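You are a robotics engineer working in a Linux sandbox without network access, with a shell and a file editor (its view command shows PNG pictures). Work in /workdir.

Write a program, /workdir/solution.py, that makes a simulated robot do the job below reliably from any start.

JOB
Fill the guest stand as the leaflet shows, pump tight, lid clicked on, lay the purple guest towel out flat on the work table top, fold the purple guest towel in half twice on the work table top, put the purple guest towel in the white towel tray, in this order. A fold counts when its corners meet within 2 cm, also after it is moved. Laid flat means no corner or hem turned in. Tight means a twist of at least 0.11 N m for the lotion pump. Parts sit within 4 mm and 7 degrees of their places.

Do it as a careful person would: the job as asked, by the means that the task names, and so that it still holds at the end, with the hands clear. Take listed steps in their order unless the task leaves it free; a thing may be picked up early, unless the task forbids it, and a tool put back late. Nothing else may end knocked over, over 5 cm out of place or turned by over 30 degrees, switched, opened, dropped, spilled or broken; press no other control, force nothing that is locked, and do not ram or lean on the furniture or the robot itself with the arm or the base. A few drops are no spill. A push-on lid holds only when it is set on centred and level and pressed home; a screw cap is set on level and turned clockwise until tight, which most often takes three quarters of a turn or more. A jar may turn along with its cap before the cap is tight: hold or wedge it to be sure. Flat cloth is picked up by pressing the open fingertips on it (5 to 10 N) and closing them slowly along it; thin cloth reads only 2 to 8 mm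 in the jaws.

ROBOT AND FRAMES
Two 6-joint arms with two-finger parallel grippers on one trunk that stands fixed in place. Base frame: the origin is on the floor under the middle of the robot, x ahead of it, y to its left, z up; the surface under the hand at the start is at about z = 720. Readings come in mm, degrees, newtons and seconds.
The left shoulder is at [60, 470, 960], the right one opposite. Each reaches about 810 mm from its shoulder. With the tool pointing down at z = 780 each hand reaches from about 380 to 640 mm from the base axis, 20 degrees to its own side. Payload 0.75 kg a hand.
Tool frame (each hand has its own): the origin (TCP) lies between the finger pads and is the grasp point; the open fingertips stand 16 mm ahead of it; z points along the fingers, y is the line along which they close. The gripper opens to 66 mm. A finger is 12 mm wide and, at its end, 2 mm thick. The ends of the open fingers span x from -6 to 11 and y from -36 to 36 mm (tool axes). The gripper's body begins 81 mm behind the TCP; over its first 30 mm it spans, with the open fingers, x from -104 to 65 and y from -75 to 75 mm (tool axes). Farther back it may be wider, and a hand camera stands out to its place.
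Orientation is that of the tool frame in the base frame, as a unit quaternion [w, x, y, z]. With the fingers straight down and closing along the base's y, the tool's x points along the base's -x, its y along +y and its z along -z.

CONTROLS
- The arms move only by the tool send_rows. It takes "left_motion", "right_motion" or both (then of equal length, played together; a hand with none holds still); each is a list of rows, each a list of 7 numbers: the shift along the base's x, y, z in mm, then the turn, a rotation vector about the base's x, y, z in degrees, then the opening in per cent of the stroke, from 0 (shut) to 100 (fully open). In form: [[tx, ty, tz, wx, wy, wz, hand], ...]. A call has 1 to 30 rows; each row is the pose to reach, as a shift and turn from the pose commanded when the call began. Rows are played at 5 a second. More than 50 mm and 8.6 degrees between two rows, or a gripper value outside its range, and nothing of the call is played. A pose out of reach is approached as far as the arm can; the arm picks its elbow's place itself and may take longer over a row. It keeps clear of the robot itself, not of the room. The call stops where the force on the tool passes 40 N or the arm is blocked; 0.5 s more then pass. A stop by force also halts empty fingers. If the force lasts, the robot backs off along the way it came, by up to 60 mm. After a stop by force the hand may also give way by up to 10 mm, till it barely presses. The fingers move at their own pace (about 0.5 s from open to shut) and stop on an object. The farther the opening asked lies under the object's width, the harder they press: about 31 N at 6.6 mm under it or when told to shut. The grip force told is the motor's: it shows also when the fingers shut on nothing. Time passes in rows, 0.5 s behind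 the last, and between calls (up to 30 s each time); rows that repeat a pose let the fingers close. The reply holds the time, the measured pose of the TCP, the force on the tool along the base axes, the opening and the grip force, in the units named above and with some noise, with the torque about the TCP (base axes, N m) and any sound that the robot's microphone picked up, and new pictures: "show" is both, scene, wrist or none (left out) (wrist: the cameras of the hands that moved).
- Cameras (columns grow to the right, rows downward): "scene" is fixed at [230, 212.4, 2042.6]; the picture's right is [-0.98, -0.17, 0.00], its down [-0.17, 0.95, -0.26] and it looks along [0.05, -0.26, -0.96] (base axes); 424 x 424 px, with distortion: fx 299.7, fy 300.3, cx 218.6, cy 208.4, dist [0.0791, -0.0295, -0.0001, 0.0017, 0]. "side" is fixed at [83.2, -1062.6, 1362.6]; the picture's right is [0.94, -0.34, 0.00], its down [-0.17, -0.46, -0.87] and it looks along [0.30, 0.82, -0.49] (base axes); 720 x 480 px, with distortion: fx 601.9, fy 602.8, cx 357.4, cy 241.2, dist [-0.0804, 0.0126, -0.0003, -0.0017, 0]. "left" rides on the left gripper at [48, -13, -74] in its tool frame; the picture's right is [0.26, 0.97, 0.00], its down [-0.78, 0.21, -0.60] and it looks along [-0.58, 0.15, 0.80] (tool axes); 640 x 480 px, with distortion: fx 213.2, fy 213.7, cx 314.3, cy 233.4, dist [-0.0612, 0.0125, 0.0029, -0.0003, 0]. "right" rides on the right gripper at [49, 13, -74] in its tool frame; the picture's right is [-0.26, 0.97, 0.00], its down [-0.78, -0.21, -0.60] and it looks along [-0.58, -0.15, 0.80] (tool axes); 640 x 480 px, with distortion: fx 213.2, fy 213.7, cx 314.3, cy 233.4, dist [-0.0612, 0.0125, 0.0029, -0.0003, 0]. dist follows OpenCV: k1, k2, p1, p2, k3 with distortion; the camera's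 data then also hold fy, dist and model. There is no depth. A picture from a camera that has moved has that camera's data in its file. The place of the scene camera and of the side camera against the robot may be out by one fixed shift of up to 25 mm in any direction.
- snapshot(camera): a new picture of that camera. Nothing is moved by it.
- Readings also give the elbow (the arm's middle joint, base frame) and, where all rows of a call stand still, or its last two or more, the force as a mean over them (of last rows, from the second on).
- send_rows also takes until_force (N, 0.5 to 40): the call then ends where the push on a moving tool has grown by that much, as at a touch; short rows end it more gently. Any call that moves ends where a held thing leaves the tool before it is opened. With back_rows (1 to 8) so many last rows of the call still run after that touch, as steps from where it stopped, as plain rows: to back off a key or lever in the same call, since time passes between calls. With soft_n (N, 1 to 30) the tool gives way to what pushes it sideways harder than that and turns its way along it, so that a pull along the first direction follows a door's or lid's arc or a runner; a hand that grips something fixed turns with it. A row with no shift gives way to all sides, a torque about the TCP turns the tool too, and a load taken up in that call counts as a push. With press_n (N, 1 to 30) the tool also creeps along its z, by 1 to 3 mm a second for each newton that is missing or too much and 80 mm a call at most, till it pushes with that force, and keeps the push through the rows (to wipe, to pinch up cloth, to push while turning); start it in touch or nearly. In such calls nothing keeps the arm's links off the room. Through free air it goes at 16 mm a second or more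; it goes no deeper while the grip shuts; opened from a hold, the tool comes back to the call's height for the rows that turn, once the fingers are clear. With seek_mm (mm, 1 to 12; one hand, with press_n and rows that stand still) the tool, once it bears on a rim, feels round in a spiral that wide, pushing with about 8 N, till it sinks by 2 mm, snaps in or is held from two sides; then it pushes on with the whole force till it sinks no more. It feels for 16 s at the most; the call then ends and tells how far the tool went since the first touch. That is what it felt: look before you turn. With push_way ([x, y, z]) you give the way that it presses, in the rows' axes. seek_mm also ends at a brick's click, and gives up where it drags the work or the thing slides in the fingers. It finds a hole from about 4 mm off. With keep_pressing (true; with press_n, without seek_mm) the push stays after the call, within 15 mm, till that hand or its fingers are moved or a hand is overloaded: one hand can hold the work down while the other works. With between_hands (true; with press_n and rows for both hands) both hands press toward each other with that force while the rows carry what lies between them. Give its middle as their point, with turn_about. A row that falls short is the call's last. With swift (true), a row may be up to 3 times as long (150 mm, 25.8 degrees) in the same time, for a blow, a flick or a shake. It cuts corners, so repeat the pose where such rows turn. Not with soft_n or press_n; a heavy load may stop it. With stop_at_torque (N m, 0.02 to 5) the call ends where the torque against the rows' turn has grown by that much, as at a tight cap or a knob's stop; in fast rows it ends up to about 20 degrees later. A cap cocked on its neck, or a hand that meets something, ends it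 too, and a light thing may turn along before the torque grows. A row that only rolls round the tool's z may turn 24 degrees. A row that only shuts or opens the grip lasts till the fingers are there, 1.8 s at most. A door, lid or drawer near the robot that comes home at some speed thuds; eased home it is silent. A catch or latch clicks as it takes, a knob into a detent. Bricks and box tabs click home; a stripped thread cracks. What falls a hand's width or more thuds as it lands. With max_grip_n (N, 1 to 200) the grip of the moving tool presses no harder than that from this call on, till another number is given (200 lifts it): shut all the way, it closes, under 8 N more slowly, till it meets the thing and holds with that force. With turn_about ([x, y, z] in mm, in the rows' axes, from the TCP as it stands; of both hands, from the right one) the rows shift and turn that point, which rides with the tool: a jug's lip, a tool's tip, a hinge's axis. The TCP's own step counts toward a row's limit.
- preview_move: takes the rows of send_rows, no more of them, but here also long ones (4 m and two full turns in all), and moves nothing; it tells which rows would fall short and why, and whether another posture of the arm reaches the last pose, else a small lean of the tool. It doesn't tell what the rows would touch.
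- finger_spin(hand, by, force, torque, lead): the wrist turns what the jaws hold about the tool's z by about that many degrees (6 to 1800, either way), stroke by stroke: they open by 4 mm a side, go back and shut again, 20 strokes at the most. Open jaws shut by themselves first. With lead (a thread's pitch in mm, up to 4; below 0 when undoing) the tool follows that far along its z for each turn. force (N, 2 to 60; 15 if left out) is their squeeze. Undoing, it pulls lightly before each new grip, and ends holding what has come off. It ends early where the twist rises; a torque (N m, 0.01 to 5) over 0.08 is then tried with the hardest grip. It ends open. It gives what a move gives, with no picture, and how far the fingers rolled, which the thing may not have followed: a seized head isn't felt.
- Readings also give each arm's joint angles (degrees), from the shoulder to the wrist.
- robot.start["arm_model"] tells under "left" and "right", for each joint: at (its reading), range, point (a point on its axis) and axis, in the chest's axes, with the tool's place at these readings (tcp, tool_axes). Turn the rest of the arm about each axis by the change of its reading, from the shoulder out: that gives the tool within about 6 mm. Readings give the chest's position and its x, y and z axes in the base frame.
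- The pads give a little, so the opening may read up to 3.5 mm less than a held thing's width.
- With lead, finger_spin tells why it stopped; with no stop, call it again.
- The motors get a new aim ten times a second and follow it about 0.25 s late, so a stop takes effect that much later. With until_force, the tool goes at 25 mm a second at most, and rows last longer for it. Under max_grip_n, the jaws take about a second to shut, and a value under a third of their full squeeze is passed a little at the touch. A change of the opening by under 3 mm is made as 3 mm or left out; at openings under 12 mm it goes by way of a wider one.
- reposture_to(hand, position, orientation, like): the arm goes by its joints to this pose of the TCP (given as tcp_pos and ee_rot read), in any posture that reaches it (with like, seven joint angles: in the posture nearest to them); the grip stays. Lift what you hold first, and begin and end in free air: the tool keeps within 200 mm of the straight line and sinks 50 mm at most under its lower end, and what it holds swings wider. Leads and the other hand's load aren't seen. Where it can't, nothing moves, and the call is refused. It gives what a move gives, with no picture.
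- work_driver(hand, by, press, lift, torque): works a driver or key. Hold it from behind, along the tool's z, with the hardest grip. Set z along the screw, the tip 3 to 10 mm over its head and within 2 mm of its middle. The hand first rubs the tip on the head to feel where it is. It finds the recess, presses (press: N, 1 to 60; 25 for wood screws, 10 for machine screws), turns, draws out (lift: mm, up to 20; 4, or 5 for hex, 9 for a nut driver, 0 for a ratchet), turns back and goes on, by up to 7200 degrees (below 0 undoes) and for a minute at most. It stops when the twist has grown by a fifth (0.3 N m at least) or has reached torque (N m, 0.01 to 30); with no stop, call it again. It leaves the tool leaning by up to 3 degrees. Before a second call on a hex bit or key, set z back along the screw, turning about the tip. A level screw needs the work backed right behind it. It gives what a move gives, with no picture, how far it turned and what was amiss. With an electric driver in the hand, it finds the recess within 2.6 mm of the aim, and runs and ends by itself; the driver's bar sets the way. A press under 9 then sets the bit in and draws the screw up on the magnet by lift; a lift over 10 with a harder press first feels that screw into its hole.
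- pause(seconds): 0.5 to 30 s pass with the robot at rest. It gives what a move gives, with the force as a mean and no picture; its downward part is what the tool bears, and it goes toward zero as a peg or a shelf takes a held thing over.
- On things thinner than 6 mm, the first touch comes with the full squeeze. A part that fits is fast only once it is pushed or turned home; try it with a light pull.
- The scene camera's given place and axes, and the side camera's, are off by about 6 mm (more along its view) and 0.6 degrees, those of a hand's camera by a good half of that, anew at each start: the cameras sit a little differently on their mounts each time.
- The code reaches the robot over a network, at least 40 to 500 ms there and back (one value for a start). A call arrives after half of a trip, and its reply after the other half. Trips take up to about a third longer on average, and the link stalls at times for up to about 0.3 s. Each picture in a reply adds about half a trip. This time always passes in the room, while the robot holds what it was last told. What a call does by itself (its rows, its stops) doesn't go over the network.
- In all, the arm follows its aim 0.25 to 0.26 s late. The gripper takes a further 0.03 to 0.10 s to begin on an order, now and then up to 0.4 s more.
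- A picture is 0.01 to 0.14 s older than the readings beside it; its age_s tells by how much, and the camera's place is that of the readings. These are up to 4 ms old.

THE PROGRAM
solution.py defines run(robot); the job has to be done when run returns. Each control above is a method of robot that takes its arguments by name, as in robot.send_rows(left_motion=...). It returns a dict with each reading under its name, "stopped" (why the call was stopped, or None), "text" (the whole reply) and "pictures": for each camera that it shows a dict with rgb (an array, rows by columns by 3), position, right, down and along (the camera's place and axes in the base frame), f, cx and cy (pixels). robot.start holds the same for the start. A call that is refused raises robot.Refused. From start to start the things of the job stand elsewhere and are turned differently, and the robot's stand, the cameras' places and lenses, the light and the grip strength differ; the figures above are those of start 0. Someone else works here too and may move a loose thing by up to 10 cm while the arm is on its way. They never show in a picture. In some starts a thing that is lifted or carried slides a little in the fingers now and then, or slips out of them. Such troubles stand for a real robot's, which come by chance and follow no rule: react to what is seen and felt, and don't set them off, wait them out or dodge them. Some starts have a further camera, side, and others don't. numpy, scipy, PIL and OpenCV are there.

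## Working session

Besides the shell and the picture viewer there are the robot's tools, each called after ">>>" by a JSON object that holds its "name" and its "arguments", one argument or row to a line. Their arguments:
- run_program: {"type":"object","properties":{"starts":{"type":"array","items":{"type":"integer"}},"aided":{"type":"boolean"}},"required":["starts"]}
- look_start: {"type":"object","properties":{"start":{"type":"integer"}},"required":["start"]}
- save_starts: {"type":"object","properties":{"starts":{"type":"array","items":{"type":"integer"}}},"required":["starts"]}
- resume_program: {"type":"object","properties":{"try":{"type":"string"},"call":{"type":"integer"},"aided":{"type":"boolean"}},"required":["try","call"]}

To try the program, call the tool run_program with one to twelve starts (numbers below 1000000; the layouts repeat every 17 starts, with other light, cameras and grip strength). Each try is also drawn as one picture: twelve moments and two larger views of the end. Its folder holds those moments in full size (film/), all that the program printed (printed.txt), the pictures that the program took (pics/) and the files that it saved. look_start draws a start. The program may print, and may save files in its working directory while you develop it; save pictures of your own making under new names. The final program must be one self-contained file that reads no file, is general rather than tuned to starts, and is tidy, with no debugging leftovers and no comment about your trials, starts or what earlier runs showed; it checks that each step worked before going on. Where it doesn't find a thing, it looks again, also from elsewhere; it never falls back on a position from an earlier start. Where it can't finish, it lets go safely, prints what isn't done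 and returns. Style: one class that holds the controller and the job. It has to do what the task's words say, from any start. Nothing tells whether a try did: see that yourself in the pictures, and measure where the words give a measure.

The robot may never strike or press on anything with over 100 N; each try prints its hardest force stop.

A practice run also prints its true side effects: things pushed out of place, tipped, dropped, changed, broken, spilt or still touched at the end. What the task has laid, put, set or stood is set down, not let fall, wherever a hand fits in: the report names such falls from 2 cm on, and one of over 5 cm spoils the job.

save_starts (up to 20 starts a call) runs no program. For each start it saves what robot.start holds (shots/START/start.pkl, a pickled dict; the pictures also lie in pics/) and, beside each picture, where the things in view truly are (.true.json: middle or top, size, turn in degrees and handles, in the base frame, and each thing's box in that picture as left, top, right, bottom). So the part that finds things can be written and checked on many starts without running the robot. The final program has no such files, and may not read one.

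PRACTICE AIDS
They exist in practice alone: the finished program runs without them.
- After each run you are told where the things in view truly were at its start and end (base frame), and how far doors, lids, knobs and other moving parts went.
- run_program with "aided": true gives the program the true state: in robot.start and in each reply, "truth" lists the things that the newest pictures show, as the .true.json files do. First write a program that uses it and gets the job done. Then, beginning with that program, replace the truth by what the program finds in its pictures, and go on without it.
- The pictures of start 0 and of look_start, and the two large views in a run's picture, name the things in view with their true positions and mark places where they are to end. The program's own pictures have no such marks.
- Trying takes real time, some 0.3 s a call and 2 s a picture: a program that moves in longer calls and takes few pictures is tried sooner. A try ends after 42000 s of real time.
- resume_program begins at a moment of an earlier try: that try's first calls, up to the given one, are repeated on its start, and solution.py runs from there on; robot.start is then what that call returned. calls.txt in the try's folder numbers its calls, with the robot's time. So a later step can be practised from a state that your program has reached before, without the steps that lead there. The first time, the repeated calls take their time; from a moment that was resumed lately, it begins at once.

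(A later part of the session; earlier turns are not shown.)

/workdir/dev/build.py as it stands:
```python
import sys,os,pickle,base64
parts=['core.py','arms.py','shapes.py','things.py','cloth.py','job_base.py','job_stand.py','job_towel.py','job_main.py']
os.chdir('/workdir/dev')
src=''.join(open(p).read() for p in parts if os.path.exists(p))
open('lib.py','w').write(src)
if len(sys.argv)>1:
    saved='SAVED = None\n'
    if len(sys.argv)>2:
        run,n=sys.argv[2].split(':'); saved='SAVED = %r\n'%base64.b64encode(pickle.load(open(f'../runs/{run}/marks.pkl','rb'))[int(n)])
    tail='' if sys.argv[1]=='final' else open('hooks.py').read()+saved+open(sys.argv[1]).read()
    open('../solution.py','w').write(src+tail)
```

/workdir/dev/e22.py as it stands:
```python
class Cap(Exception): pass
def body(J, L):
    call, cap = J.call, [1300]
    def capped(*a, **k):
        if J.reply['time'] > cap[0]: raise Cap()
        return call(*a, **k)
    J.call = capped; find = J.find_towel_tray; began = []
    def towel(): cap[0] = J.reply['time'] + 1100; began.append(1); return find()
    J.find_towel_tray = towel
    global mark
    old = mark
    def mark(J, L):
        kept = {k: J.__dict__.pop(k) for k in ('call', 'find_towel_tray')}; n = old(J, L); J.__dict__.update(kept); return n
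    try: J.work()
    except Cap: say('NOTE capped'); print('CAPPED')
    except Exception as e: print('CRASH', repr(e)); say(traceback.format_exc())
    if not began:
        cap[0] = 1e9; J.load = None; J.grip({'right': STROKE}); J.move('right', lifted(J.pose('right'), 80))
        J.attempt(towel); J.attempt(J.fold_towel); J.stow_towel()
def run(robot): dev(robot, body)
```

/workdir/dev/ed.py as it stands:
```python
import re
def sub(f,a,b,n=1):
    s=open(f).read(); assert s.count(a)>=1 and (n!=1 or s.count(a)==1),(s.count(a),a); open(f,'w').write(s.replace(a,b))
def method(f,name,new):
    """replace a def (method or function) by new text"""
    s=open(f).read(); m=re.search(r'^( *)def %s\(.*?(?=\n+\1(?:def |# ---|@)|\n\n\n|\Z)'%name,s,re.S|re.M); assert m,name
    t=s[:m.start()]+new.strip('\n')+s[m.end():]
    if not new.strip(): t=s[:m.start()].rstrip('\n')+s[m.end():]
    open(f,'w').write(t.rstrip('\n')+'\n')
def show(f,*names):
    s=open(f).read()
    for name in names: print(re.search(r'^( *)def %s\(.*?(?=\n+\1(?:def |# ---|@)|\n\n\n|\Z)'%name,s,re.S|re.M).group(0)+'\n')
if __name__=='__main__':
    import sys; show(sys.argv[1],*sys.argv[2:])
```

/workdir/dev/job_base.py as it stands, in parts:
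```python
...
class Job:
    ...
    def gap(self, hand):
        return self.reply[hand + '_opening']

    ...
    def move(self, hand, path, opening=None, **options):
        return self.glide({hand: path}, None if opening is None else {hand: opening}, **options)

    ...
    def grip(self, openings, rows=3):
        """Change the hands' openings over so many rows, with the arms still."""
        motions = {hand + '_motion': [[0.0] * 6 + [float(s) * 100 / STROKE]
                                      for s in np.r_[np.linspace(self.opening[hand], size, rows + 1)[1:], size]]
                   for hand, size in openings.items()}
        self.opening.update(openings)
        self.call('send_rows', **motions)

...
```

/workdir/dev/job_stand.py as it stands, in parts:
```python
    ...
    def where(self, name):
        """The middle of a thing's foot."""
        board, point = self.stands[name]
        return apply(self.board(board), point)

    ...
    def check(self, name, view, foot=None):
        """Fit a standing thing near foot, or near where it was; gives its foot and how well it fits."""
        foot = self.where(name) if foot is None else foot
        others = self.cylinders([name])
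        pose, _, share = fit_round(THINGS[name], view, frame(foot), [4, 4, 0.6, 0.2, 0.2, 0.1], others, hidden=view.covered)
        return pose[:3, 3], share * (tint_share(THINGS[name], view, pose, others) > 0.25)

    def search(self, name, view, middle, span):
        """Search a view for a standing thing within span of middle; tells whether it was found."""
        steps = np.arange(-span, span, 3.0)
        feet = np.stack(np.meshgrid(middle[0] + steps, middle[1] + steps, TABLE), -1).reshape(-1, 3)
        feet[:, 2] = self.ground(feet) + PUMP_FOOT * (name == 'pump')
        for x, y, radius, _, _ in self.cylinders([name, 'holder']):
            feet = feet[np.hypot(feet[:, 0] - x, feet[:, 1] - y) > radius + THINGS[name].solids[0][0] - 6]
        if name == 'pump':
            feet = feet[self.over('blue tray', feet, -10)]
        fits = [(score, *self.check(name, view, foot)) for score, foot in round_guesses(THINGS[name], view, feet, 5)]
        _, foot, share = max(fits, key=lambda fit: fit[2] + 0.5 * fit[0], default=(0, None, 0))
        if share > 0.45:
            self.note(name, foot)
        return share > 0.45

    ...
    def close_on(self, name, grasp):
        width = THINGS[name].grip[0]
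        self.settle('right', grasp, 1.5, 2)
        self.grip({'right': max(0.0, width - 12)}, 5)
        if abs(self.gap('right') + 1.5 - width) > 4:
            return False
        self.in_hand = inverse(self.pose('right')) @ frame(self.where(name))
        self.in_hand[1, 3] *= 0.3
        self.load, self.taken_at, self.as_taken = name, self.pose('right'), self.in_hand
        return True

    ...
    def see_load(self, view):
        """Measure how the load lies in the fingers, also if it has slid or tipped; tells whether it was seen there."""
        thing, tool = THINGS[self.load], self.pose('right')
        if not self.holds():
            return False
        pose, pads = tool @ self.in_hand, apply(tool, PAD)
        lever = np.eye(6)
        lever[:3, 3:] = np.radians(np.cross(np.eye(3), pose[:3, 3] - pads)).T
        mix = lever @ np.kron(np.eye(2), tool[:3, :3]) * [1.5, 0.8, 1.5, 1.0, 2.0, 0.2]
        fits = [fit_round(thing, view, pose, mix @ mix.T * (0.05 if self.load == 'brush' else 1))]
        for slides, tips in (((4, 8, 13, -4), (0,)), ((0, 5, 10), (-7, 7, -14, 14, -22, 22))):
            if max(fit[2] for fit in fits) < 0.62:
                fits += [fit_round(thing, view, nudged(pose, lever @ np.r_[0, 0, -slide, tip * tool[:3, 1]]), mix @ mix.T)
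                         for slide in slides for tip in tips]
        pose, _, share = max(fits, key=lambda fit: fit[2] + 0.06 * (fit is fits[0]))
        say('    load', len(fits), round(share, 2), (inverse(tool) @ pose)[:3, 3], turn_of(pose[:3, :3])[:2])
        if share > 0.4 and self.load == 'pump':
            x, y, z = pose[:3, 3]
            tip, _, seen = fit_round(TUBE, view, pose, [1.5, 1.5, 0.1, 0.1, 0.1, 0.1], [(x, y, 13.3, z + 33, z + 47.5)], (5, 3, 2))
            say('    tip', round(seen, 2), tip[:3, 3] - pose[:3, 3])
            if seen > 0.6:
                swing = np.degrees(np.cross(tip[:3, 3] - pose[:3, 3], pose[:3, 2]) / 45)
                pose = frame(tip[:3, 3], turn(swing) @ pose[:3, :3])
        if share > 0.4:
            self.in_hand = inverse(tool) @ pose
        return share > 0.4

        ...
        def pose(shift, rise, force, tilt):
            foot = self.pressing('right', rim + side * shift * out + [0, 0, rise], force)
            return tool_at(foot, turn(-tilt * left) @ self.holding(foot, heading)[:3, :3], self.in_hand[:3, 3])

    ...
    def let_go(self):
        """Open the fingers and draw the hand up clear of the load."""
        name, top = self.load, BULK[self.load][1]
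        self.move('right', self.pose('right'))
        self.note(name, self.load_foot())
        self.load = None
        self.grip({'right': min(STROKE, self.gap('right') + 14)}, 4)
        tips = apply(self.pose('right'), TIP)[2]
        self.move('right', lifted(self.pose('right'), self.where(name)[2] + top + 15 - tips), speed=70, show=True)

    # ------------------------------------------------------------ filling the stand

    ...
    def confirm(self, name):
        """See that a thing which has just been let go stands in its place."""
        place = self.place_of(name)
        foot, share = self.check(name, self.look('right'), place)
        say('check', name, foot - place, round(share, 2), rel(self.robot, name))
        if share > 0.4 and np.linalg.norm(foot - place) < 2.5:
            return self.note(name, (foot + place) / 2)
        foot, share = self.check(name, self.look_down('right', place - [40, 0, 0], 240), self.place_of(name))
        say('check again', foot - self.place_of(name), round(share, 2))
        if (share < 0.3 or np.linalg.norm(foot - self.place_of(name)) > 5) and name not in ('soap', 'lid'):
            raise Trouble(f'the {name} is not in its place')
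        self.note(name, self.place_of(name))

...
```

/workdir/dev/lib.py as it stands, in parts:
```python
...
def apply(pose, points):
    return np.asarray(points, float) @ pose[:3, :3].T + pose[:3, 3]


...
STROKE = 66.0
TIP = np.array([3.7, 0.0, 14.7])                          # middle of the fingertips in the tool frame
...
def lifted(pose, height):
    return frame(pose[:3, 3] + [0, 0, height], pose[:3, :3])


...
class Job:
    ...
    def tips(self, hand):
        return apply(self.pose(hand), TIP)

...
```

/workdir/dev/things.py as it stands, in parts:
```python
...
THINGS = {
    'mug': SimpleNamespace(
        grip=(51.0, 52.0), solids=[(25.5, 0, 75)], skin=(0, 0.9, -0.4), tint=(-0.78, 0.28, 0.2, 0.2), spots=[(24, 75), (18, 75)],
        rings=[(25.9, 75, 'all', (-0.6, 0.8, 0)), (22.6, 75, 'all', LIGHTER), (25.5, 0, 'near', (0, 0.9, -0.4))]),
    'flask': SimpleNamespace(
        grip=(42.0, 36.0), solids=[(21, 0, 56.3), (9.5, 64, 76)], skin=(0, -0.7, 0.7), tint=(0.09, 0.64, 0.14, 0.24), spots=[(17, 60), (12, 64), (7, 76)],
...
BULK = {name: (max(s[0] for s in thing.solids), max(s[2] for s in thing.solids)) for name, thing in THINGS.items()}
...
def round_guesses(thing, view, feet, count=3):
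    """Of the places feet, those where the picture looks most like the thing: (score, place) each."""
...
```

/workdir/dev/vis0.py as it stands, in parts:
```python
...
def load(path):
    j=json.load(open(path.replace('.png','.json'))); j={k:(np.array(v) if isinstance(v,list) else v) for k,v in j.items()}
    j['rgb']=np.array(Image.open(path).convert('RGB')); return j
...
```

View /workdir/v/b.png

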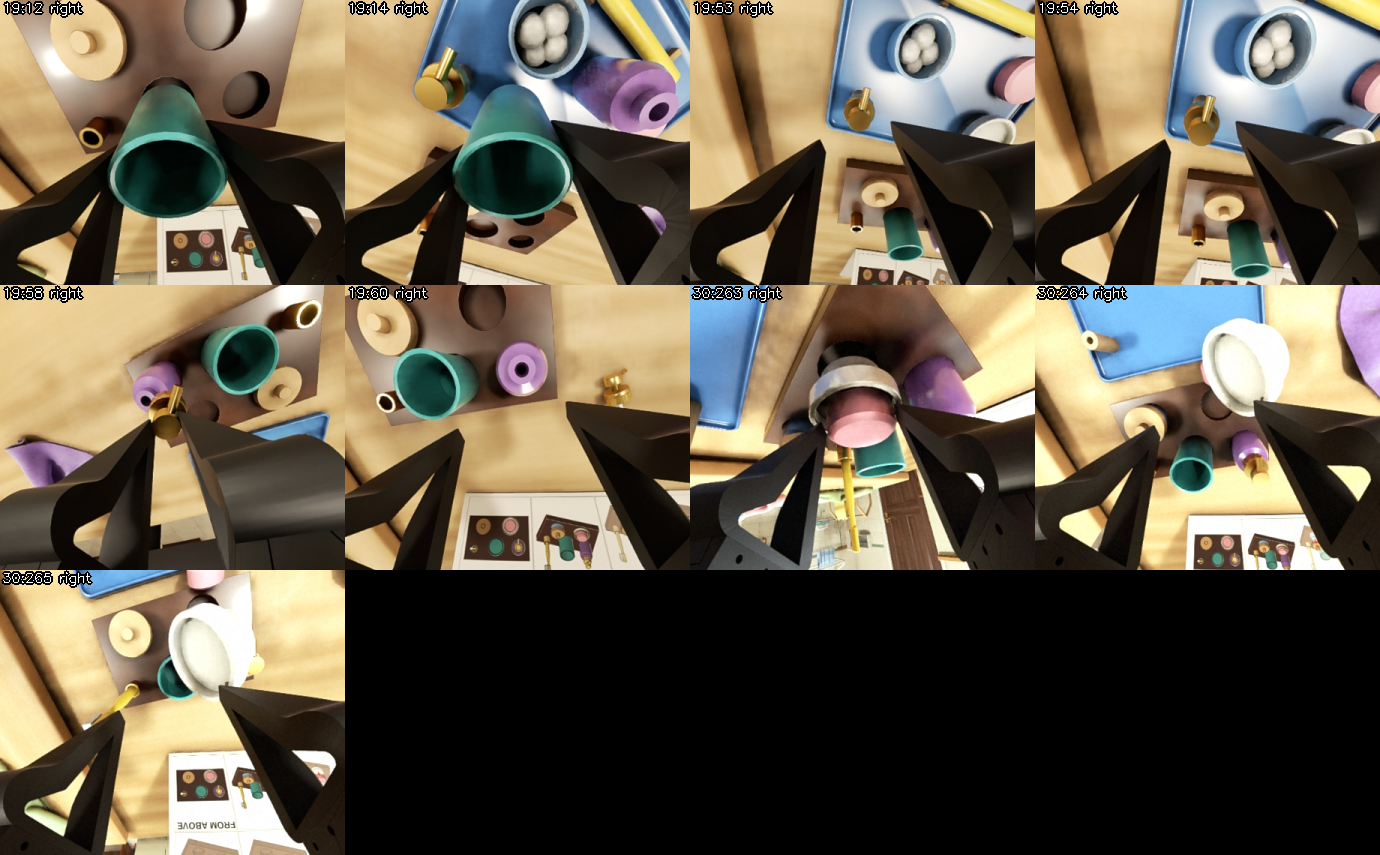

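```bash
cd /workdir/dev && sed -n 1,135p things.py | cut -c1-220; for s in 20 21 23 25 27 28 31 32 33; do grep -A14 "== lay the soap" ../runs/053_start$s/log.txt | grep -B1 -A3 aligned | cut -c1-90 | tr '\n' '|'; echo; done
```

```text
# ---------------------------------------------------------------- the round things

DARKER, LIGHTER, ANY = (-1, 0, 0), (1, 0, 0), (0, 0, 0)

# grip: (width, height of the fingertips); solids: (radius, foot, top); rings: (radius, height, side that shows, change of Lab outward);
# skin: change of Lab across the silhouette; tint: redness, blueness and their spreads, found at spots: (radius, height).
THINGS = {
    'mug': SimpleNamespace(
        grip=(51.0, 52.0), solids=[(25.5, 0, 75)], skin=(0, 0.9, -0.4), tint=(-0.78, 0.28, 0.2, 0.2), spots=[(24, 75), (18, 75)],
        rings=[(25.9, 75, 'all', (-0.6, 0.8, 0)), (22.6, 75, 'all', LIGHTER), (25.5, 0, 'near', (0, 0.9, -0.4))]),
    'flask': SimpleNamespace(
        grip=(42.0, 36.0), solids=[(21, 0, 56.3), (9.5, 64, 76)], skin=(0, -0.7, 0.7), tint=(0.09, 0.64, 0.14, 0.24), spots=[(17, 60), (12, 64), (7, 76)],
        rings=[(4.75, 76, 'all', LIGHTER), (9.5, 76, 'all', ANY), (21, 56.3, 'far', ANY), (21, 56.3, 'near', DARKER),
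               (20.8, 0, 'near', (0, -0.7, 0.7))]),
    'pot': SimpleNamespace(
        grip=(46.0, 21.0), solids=[(23, 0, 40)], skin=DARKER, tint=(-0.22, 0.39, 0.15, 0.16), spots=[(22, 40), (7, 34)],
        rings=[(23, 40, 'all', DARKER), (19.9, 40, 'all', LIGHTER), (23, 0, 'near', DARKER)]),
    'dish': SimpleNamespace(
        grip=(58.0, 15.0), solids=[(29, 14, 28), (21.7, 0, 14)], skin=DARKER, tint=(-0.16, 0.33, 0.14, 0.16), spots=[(27, 28), (18, 22), (8, 22)],
        rings=[(29, 28, 'far', DARKER), (25.5, 28, 'all', LIGHTER), (28.7, 14, 'near', DARKER)]),
    'soap': SimpleNamespace(
        grip=(43.0, 10.0), solids=[(21.5, 2, 20)], skin=(-0.5, -0.85, 0), tint=(0.08, 0.37, 0.22, 0.16), spots=[(17, 22), (8, 22)],
        rings=[(21.5, 20, 'far', (-0.5, -0.85, 0)), (21.5, 2, 'near', (-0.5, -0.85, 0))]),
    'lid': SimpleNamespace(
        grip=(13.0, 14.5), solids=[(26, 0, 12), (6.5, 12, 24)], skin=(-0.7, 0, -0.7), tint=(-0.04, 0.04, 0.14, 0.16), spots=[(22, 12), (14, 12)],
        rings=[(26, 12, 'far', (-0.7, 0, -0.7)), (26, 0, 'near', (-0.7, 0, -0.7)), (6.5, 24, 'near', DARKER)]),
    'pump': SimpleNamespace(
        grip=(26.6, 38.0), solids=[(13.3, 33, 47.5), (8.5, 55, 65)], skin=(0, 0, -1), tint=(0.07, -0.36, 0.18, 0.32), spots=[(5, 65), (11, 47.5)],
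        rings=[(13.3, 47.5, 'far', (0, 0, -1)), (12.6, 33, 'near', (0, 0, -1)), (8.5, 65, 'all', ANY)]),
    'brush': SimpleNamespace(grip=(12.0, 55.0), solids=[(6, 0, 155)], tint=(-0.08, -0.36, 0.14, 0.24)),
}
TUBE = SimpleNamespace(solids=[(2.7, 0, 12)], skin=DARKER, rings=[(2.7, 0, 'near', DARKER)] * 2)
PUMP_FOOT = 2.0      # the tip of the pump's tube stands this far over the tray's floor
PUMP_LOOSE = 39.0    # and this far over the flask's foot before it is screwed down
TWIST = 0.16         # N m at which the pump is taken to be tight
COLLAR, NOZZLE = 49.0, (25.0, 60.0)
BEARINGS = np.arange(-180, 180, 2.0)
FIXTURES = {'socket': [(9.5, 24, 50)], 'holder': [(9, 0, 45)], 'brush': [(7, 0, 125), (14, 125, 155)]}
BULK = {name: (max(s[0] for s in thing.solids), max(s[2] for s in thing.solids)) for name, thing in THINGS.items()}
BULK.update(pump=(14, 65), brush=(10, 155))


def nozzle_votes(view, foot):
    """For each of BEARINGS, how much the view shows a gold bar with two edges that way from the head of the pump at foot."""
    out = np.c_[np.cos(np.radians(BEARINGS)), np.sin(np.radians(BEARINGS)), 0 * BEARINGS][:, None]
    axis = foot + [0, 0, NOZZLE[1]] + np.arange(10, NOZZLE[0])[:, None] * out
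    across = unit(np.cross(out, axis - view.cam[:3, 3]))
    pixels = project(view.pic, view.cam, np.array([axis + side * across for side in np.arange(-4.5, 5)]))
    lab = sample(view.lab, pixels)
    crosswise, lengthwise = (np.linalg.norm(np.gradient(lab, axis=k), axis=-1) for k in (0, 2))
    edges = ((crosswise - lengthwise) / (crosswise + lengthwise + 6) * (1 - sample(view.hidden, pixels))).mean(2)
    gold = np.clip((lab[3:7, ..., 2].mean(0) - 5) / 10, 0, 1).mean(1)
    return gaussian_filter1d(np.minimum(edges[:4].max(0), edges[6:].max(0)) + 0.3 * gold, 1.2, mode='wrap')


def blocked(points, eye, cylinders):
    """Which points are hidden from eye by upright cylinders (x, y, radius, foot, top)."""
    way, hidden = eye - points, np.zeros(len(points), bool)
    rise = np.where(np.abs(way[:, 2]) < 1e-6, 1e-6, way[:, 2])
    for x, y, radius, foot, top in cylinders:
        low, high = np.sort([(foot + 0.5 - points[:, 2]) / rise, (top - 0.5 - points[:, 2]) / rise], axis=0).clip(0, 1)
        out = points[:, :2] - [x, y]
        nearest = np.clip(-(out * way[:, :2]).sum(1) / (way[:, :2] ** 2).sum(1).clip(1e-6), low, high)
        hidden |= (high > low) & (np.linalg.norm(out + nearest[:, None] * way[:, :2], axis=1) < radius - 0.5)
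    return hidden


def round_outline(thing, eye):
    """Chords of a round thing's edges that show from eye, in its own frame, and their contrasts."""
    parts = []
    for radius, height, side, contrast in thing.rings:
        chords = ring((0, 0, height), radius, int(12 + 1.5 * radius))
        near = ((eye - chords[:, 0])[:, :2] * chords[:, 0, :2]).sum(1) > 0
        parts.append((chords[{'all': near | ~near, 'near': near, 'far': ~near}[side]], contrast))
    distance, bearing = np.hypot(*eye[:2]), np.arctan2(eye[1], eye[0])
    for radius, foot, top in thing.solids:
        if distance > radius + 3:
            for sign, ends in ((-1, (top, foot)), (1, (foot, top))):
                a = bearing + sign * np.arccos(radius / distance)
                line = [np.array([radius * np.cos(a), radius * np.sin(a), z]) for z in ends]
                parts.append((stroke(*line, int(2 + (top - foot) * distance / np.linalg.norm(eye) / 3)), thing.skin))
    chords = np.concatenate([c for c, _ in parts])
    contrast = np.concatenate([np.tile(k, (len(c), 1)) for c, k in parts]).astype(float)
    shown = ~blocked(chords[:, 0], eye, [(0, 0, *solid) for solid in thing.solids])
    return chords[shown], contrast[shown]


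def brush_outline(eye):
    """Like round_outline, for the brush's handle and neck."""
    toward = unit(eye - [0, 0, 6])
    side = unit(np.cross([0, 0, 1], toward))
    profile = [(6, 6), (6, 50), (6, 87), (3.6, 115), (3.6, 126)]
    ends = [[sign * radius * side + [0, 0, z] for radius, z in profile][::sign] for sign in (-1, 1)]
    chords = [stroke(a, b, int(np.linalg.norm(b - a) / 3)) for line in ends for a, b in zip(line, line[1:])]
    dome = apply(frame([0, 0, 6], np.c_[side, np.cross(toward, side), toward]), ring((0, 0, 0), 6, 36)[19:])
    chords = np.concatenate(chords + [dome])
    return chords, np.zeros((len(chords), 3))


def tint_likeness(view, tint):
    return np.exp(-0.5 * (((view.tint[..., :2] - np.float32(tint[:2])) / np.float32(tint[2:])) ** 2).sum(2))


def tint_share(thing, view, pose, others=()):
    """How well the tint at the spots of a thing at pose agrees with its own."""
    spots = apply(pose, np.concatenate([ring((0, 0, z), r, 12)[:, 0] for r, z in thing.spots]))
    pixels = project(view.pic, view.cam, spots)
    shown = (sample(1 - view.covered, pixels, cv2.BORDER_CONSTANT) > 0) & ~blocked(spots, view.cam[:3, 3], others)
    return sample(tint_likeness(view, thing.tint), pixels)[shown].sum() / max(shown.sum(), 6)


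def round_guesses(thing, view, feet, count=3):
    """Of the places feet, those where the picture looks most like the thing: (score, place) each."""
    clear = (1 - view.hidden).astype(np.float32)

    def mean_at(image, places, points):
        pixels = project(view.pic, view.cam, places[:, None] + points)
        weight = sample(clear, pixels, cv2.BORDER_CONSTANT)
        return sample(image, pixels), weight / np.maximum(weight.sum(1, keepdims=True), 0.6 * len(points))

    spots = np.concatenate([ring((0, 0, z), r, 8)[:, 0] for r, z in thing.spots])
    colour = np.prod(mean_at(tint_likeness(view, thing.tint), feet, spots), axis=0).sum(1)
    feet, colour = feet[colour > 0.25], colour[colour > 0.25]
    if not len(feet):
        return []
    radius, height, _, contrast = max(thing.rings, key=lambda r: r[:2])
    contrast = contrast if any(contrast) else thing.skin
    image = view.lab @ np.float32(contrast)
    inner, weight = mean_at(image, feet, ring((0, 0, height), radius - 1.7, 20)[:, 0])
    outer, _ = mean_at(image, feet, ring((0, 0, height), radius + 2.3, 20)[:, 0])
    score, found = colour * (np.tanh((outer - inner) / 10) * weight).sum(1), []
    while len(found) < count and score.max() > 0.08:
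        found.append((score.max(), feet[score.argmax()]))
    load 1 0.89 [ 1.6 -0.1 24.4] [-0.1  0. ]|  aligned 3 [ 0.3 -0.7 -1. ]|  lowered -0.7604786346864785 [-0.1  1.8 -0.8] [-0.4, -0.2, -0.1]|  seated [ 0.6  1.8 -0.7] [0.5, 0.4, 5.4]|check soap [0.  0.9 0. ] 0.74 TRUE soap [-34.  43.  29.] tilt 0 yaw -101.0|
    load 1 1.0 [ 0.1 -0.2 25.4] [-0.3  0.4]|  aligned 4 [ 0.9 -0.7 -1.1]|  lowered 0.25850395313398167 [-2.  -0.1  0.3] [-0.4, -0.1, 0.8]|  seated [-0.9  0.2  0.2] [0.0, 0.1, 3.0]|check soap [-1.   0.3  0.1] 0.59 TRUE soap [-35.  43.  29.] tilt 0 yaw -75.0|
    load 1 1.0 [ 1.  -0.2 25.4] [0.2 0.4]|  aligned 2 [1.  0.3 0.9]|  lowered 0.1393413901181475 [0.7 1.2 0.1] [-0.1, 0.2, -1.6]|  seated [ 0.7  1.1 -0.6] [1.4, 1.6, 1.9]|check soap [0.1 1.7 0. ] 0.86 TRUE soap [-33.  42.  29.] tilt 0 yaw -99.0|
    load 1 1.0 [ 1.1 -0.3 25.2] [ 0.1 -0.3]|  aligned 4 [-1.   0.3 -1.2]|  lowered 0.5238437989534077 [-0.4 -0.5  0.5] [-3.2, -1.2, -1.6]|  seated [-1.1 -0.7 -0.4] [-2.7, -0.2, 1.7]|check soap [-0.8 -1.9  0.1] 0.43 TRUE soap [-38.  40.  29.] tilt 0 yaw -100.0|
    load 1 0.97 [ 3.1 -0.2 23.7] [0.1 0.5]|  aligned 3 [0.1 0.3 1.3]|  lowered -0.1274309766655506 [ 0.4 -0.  -0.1] [0.2, -0.5, 0.7]|  seated [0.2 0.1 0.1] [2.9, 0.1, -0.4]|check soap [-3.1  0.4 -0.1] 0.77 TRUE soap [-35.  44.  29.] tilt 0 yaw -85.0|
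    load 1 0.97 [ 0.9 -0.2 25.3] [-0.2  0.2]|  aligned 5 [ 1.   0.4 -0.5]|  lowered 0.2027235005463126 [-0.4  0.5  0.2] [2.6, 0.6, 0.4]|  seated [ 0.5  0.4 -0.8] [2.0, 1.3, 3.3]|check soap [-0.5  0.2  0. ] 0.73 TRUE soap [-35.  42.  29.] tilt 0 yaw -100.0|
    load 1 1.0 [ 2.5 -0.3 26.1] [-0.   0.7]|  aligned 4 [ 0.4 -0.  -0.9]|  lowered -0.3478960065286856 [-0.4  0.8 -0.3] [4.1, 0.0, 3.4]|  seated [-0.2  0.8 -0.3] [3.2, 0.8, 3.5]|check soap [-0.8  0.6  0. ] 0.76 TRUE soap [-34.  43.  29.] tilt 0 yaw -87.0|
    load 1 0.89 [ 0.9 -0.4 24.6] [-0.2  0.5]|  aligned 1 [-0.7 -0.7  1.8]|  lowered -0.6225553400873878 [ 1.4 -0.1 -0.6] [1.3, 1.0, -1.5]|  seated [ 0.8 -0.1 -0.5] [-1.5, -0.7, 0.0]|check soap [-0.4 -0.1  0.2] 0.74 TRUE soap [-33.  41.  29.] tilt 0 yaw -101.0|
    load 1 0.89 [ 2.5 -0.1 25.1] [ 0.  -0.3]|  aligned 5 [ 2.6  1.2 -0.8]|  lowered -0.6923361397867893 [-0.7  0.4 -0.7] [-4.2, -1.4, 0.8]|  seated [ 1.2  1.4 -0.5] [-2.3, -1.4, 1.1]|check soap [ 2.5  2.  -0. ] 0.85 TRUE soap [-30.  44.  29.] tilt 0 yaw -90.0|
```

```bash
cd /workdir/dev && cat > /tmp/p4.py <<'E'
from ed import *
sub('job_stand.py','''        self.grip({'right': max(0.0, width - 12)}, 5)''','''        self.grip({'right': max(0.0, width - 20)}, 6)''')
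sub('job_stand.py','''(((4, 8, 13, -4), (0,)), ((0, 5, 10), (-7, 7, -14, 14, -22, 22)))''','''(((4, -4, 8, -8, 12, -12, 17, -17), (0,)), ((0, 6, -6, 12), (-7, 7, -14, 14, -22, 22)))''')
sub('job_stand.py','''        self.load = None
        self.grip({'right': min(STROKE, self.gap('right') + 14)}, 4)
        tips''','''        self.load = None
        if name == 'soap' and self.tips('right')[2] < self.where('dish')[2] + BULK['dish'][1] + 3:
            self.grip({'right': self.gap('right') + 4.5}, 4)
            self.move('right', lifted(self.pose('right'), 8), speed=30)
        self.grip({'right': min(STROKE, self.gap('right') + 14)}, 4)
        tips''')
sub('job_stand.py','''        """Open the fingers and draw the hand up clear of the load."""''','''        """Open the fingers and draw the hand up clear of the load; within the dish's rim they have hardly room to open."""''')
sub('job_stand.py','''        tips = apply(self.pose('right'), TIP)[2]
        self.move('right', lifted(self.pose('right'), self.where(name)[2] + top + 15 - tips), speed=70, show=True)''','''        self.move('right', lifted(self.pose('right'), self.where(name)[2] + top + 15 - self.tips('right')[2]), speed=70, show=True)''')
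sub('job_stand.py',"and name not in ('soap', 'lid'):","and name != 'lid':")
sub('things.py','grip=(43.0, 10.0)','grip=(43.0, 12.5)')
sub('job_stand.py','''        fits = [(score, *self.check(name, view, foot)) for score, foot in round_guesses(THINGS[name], view, feet, 5)]
''','''        guesses = round_guesses(THINGS[name], view, feet, 5) if len(feet) else []
        fits = [(score, *self.check(name, view, foot)) for score, foot in guesses]
''')
E
PYTHONPATH=. python /tmp/p4.py && python build.py e22.py && python dry.py 0 10
```

```text
0 338 brush:j4=85 | pot:L8 | dish:clr-1 | lid:L7
10 346 brush:j4=83 | pot:L16 | dish:clr-2 | lid:L15
```

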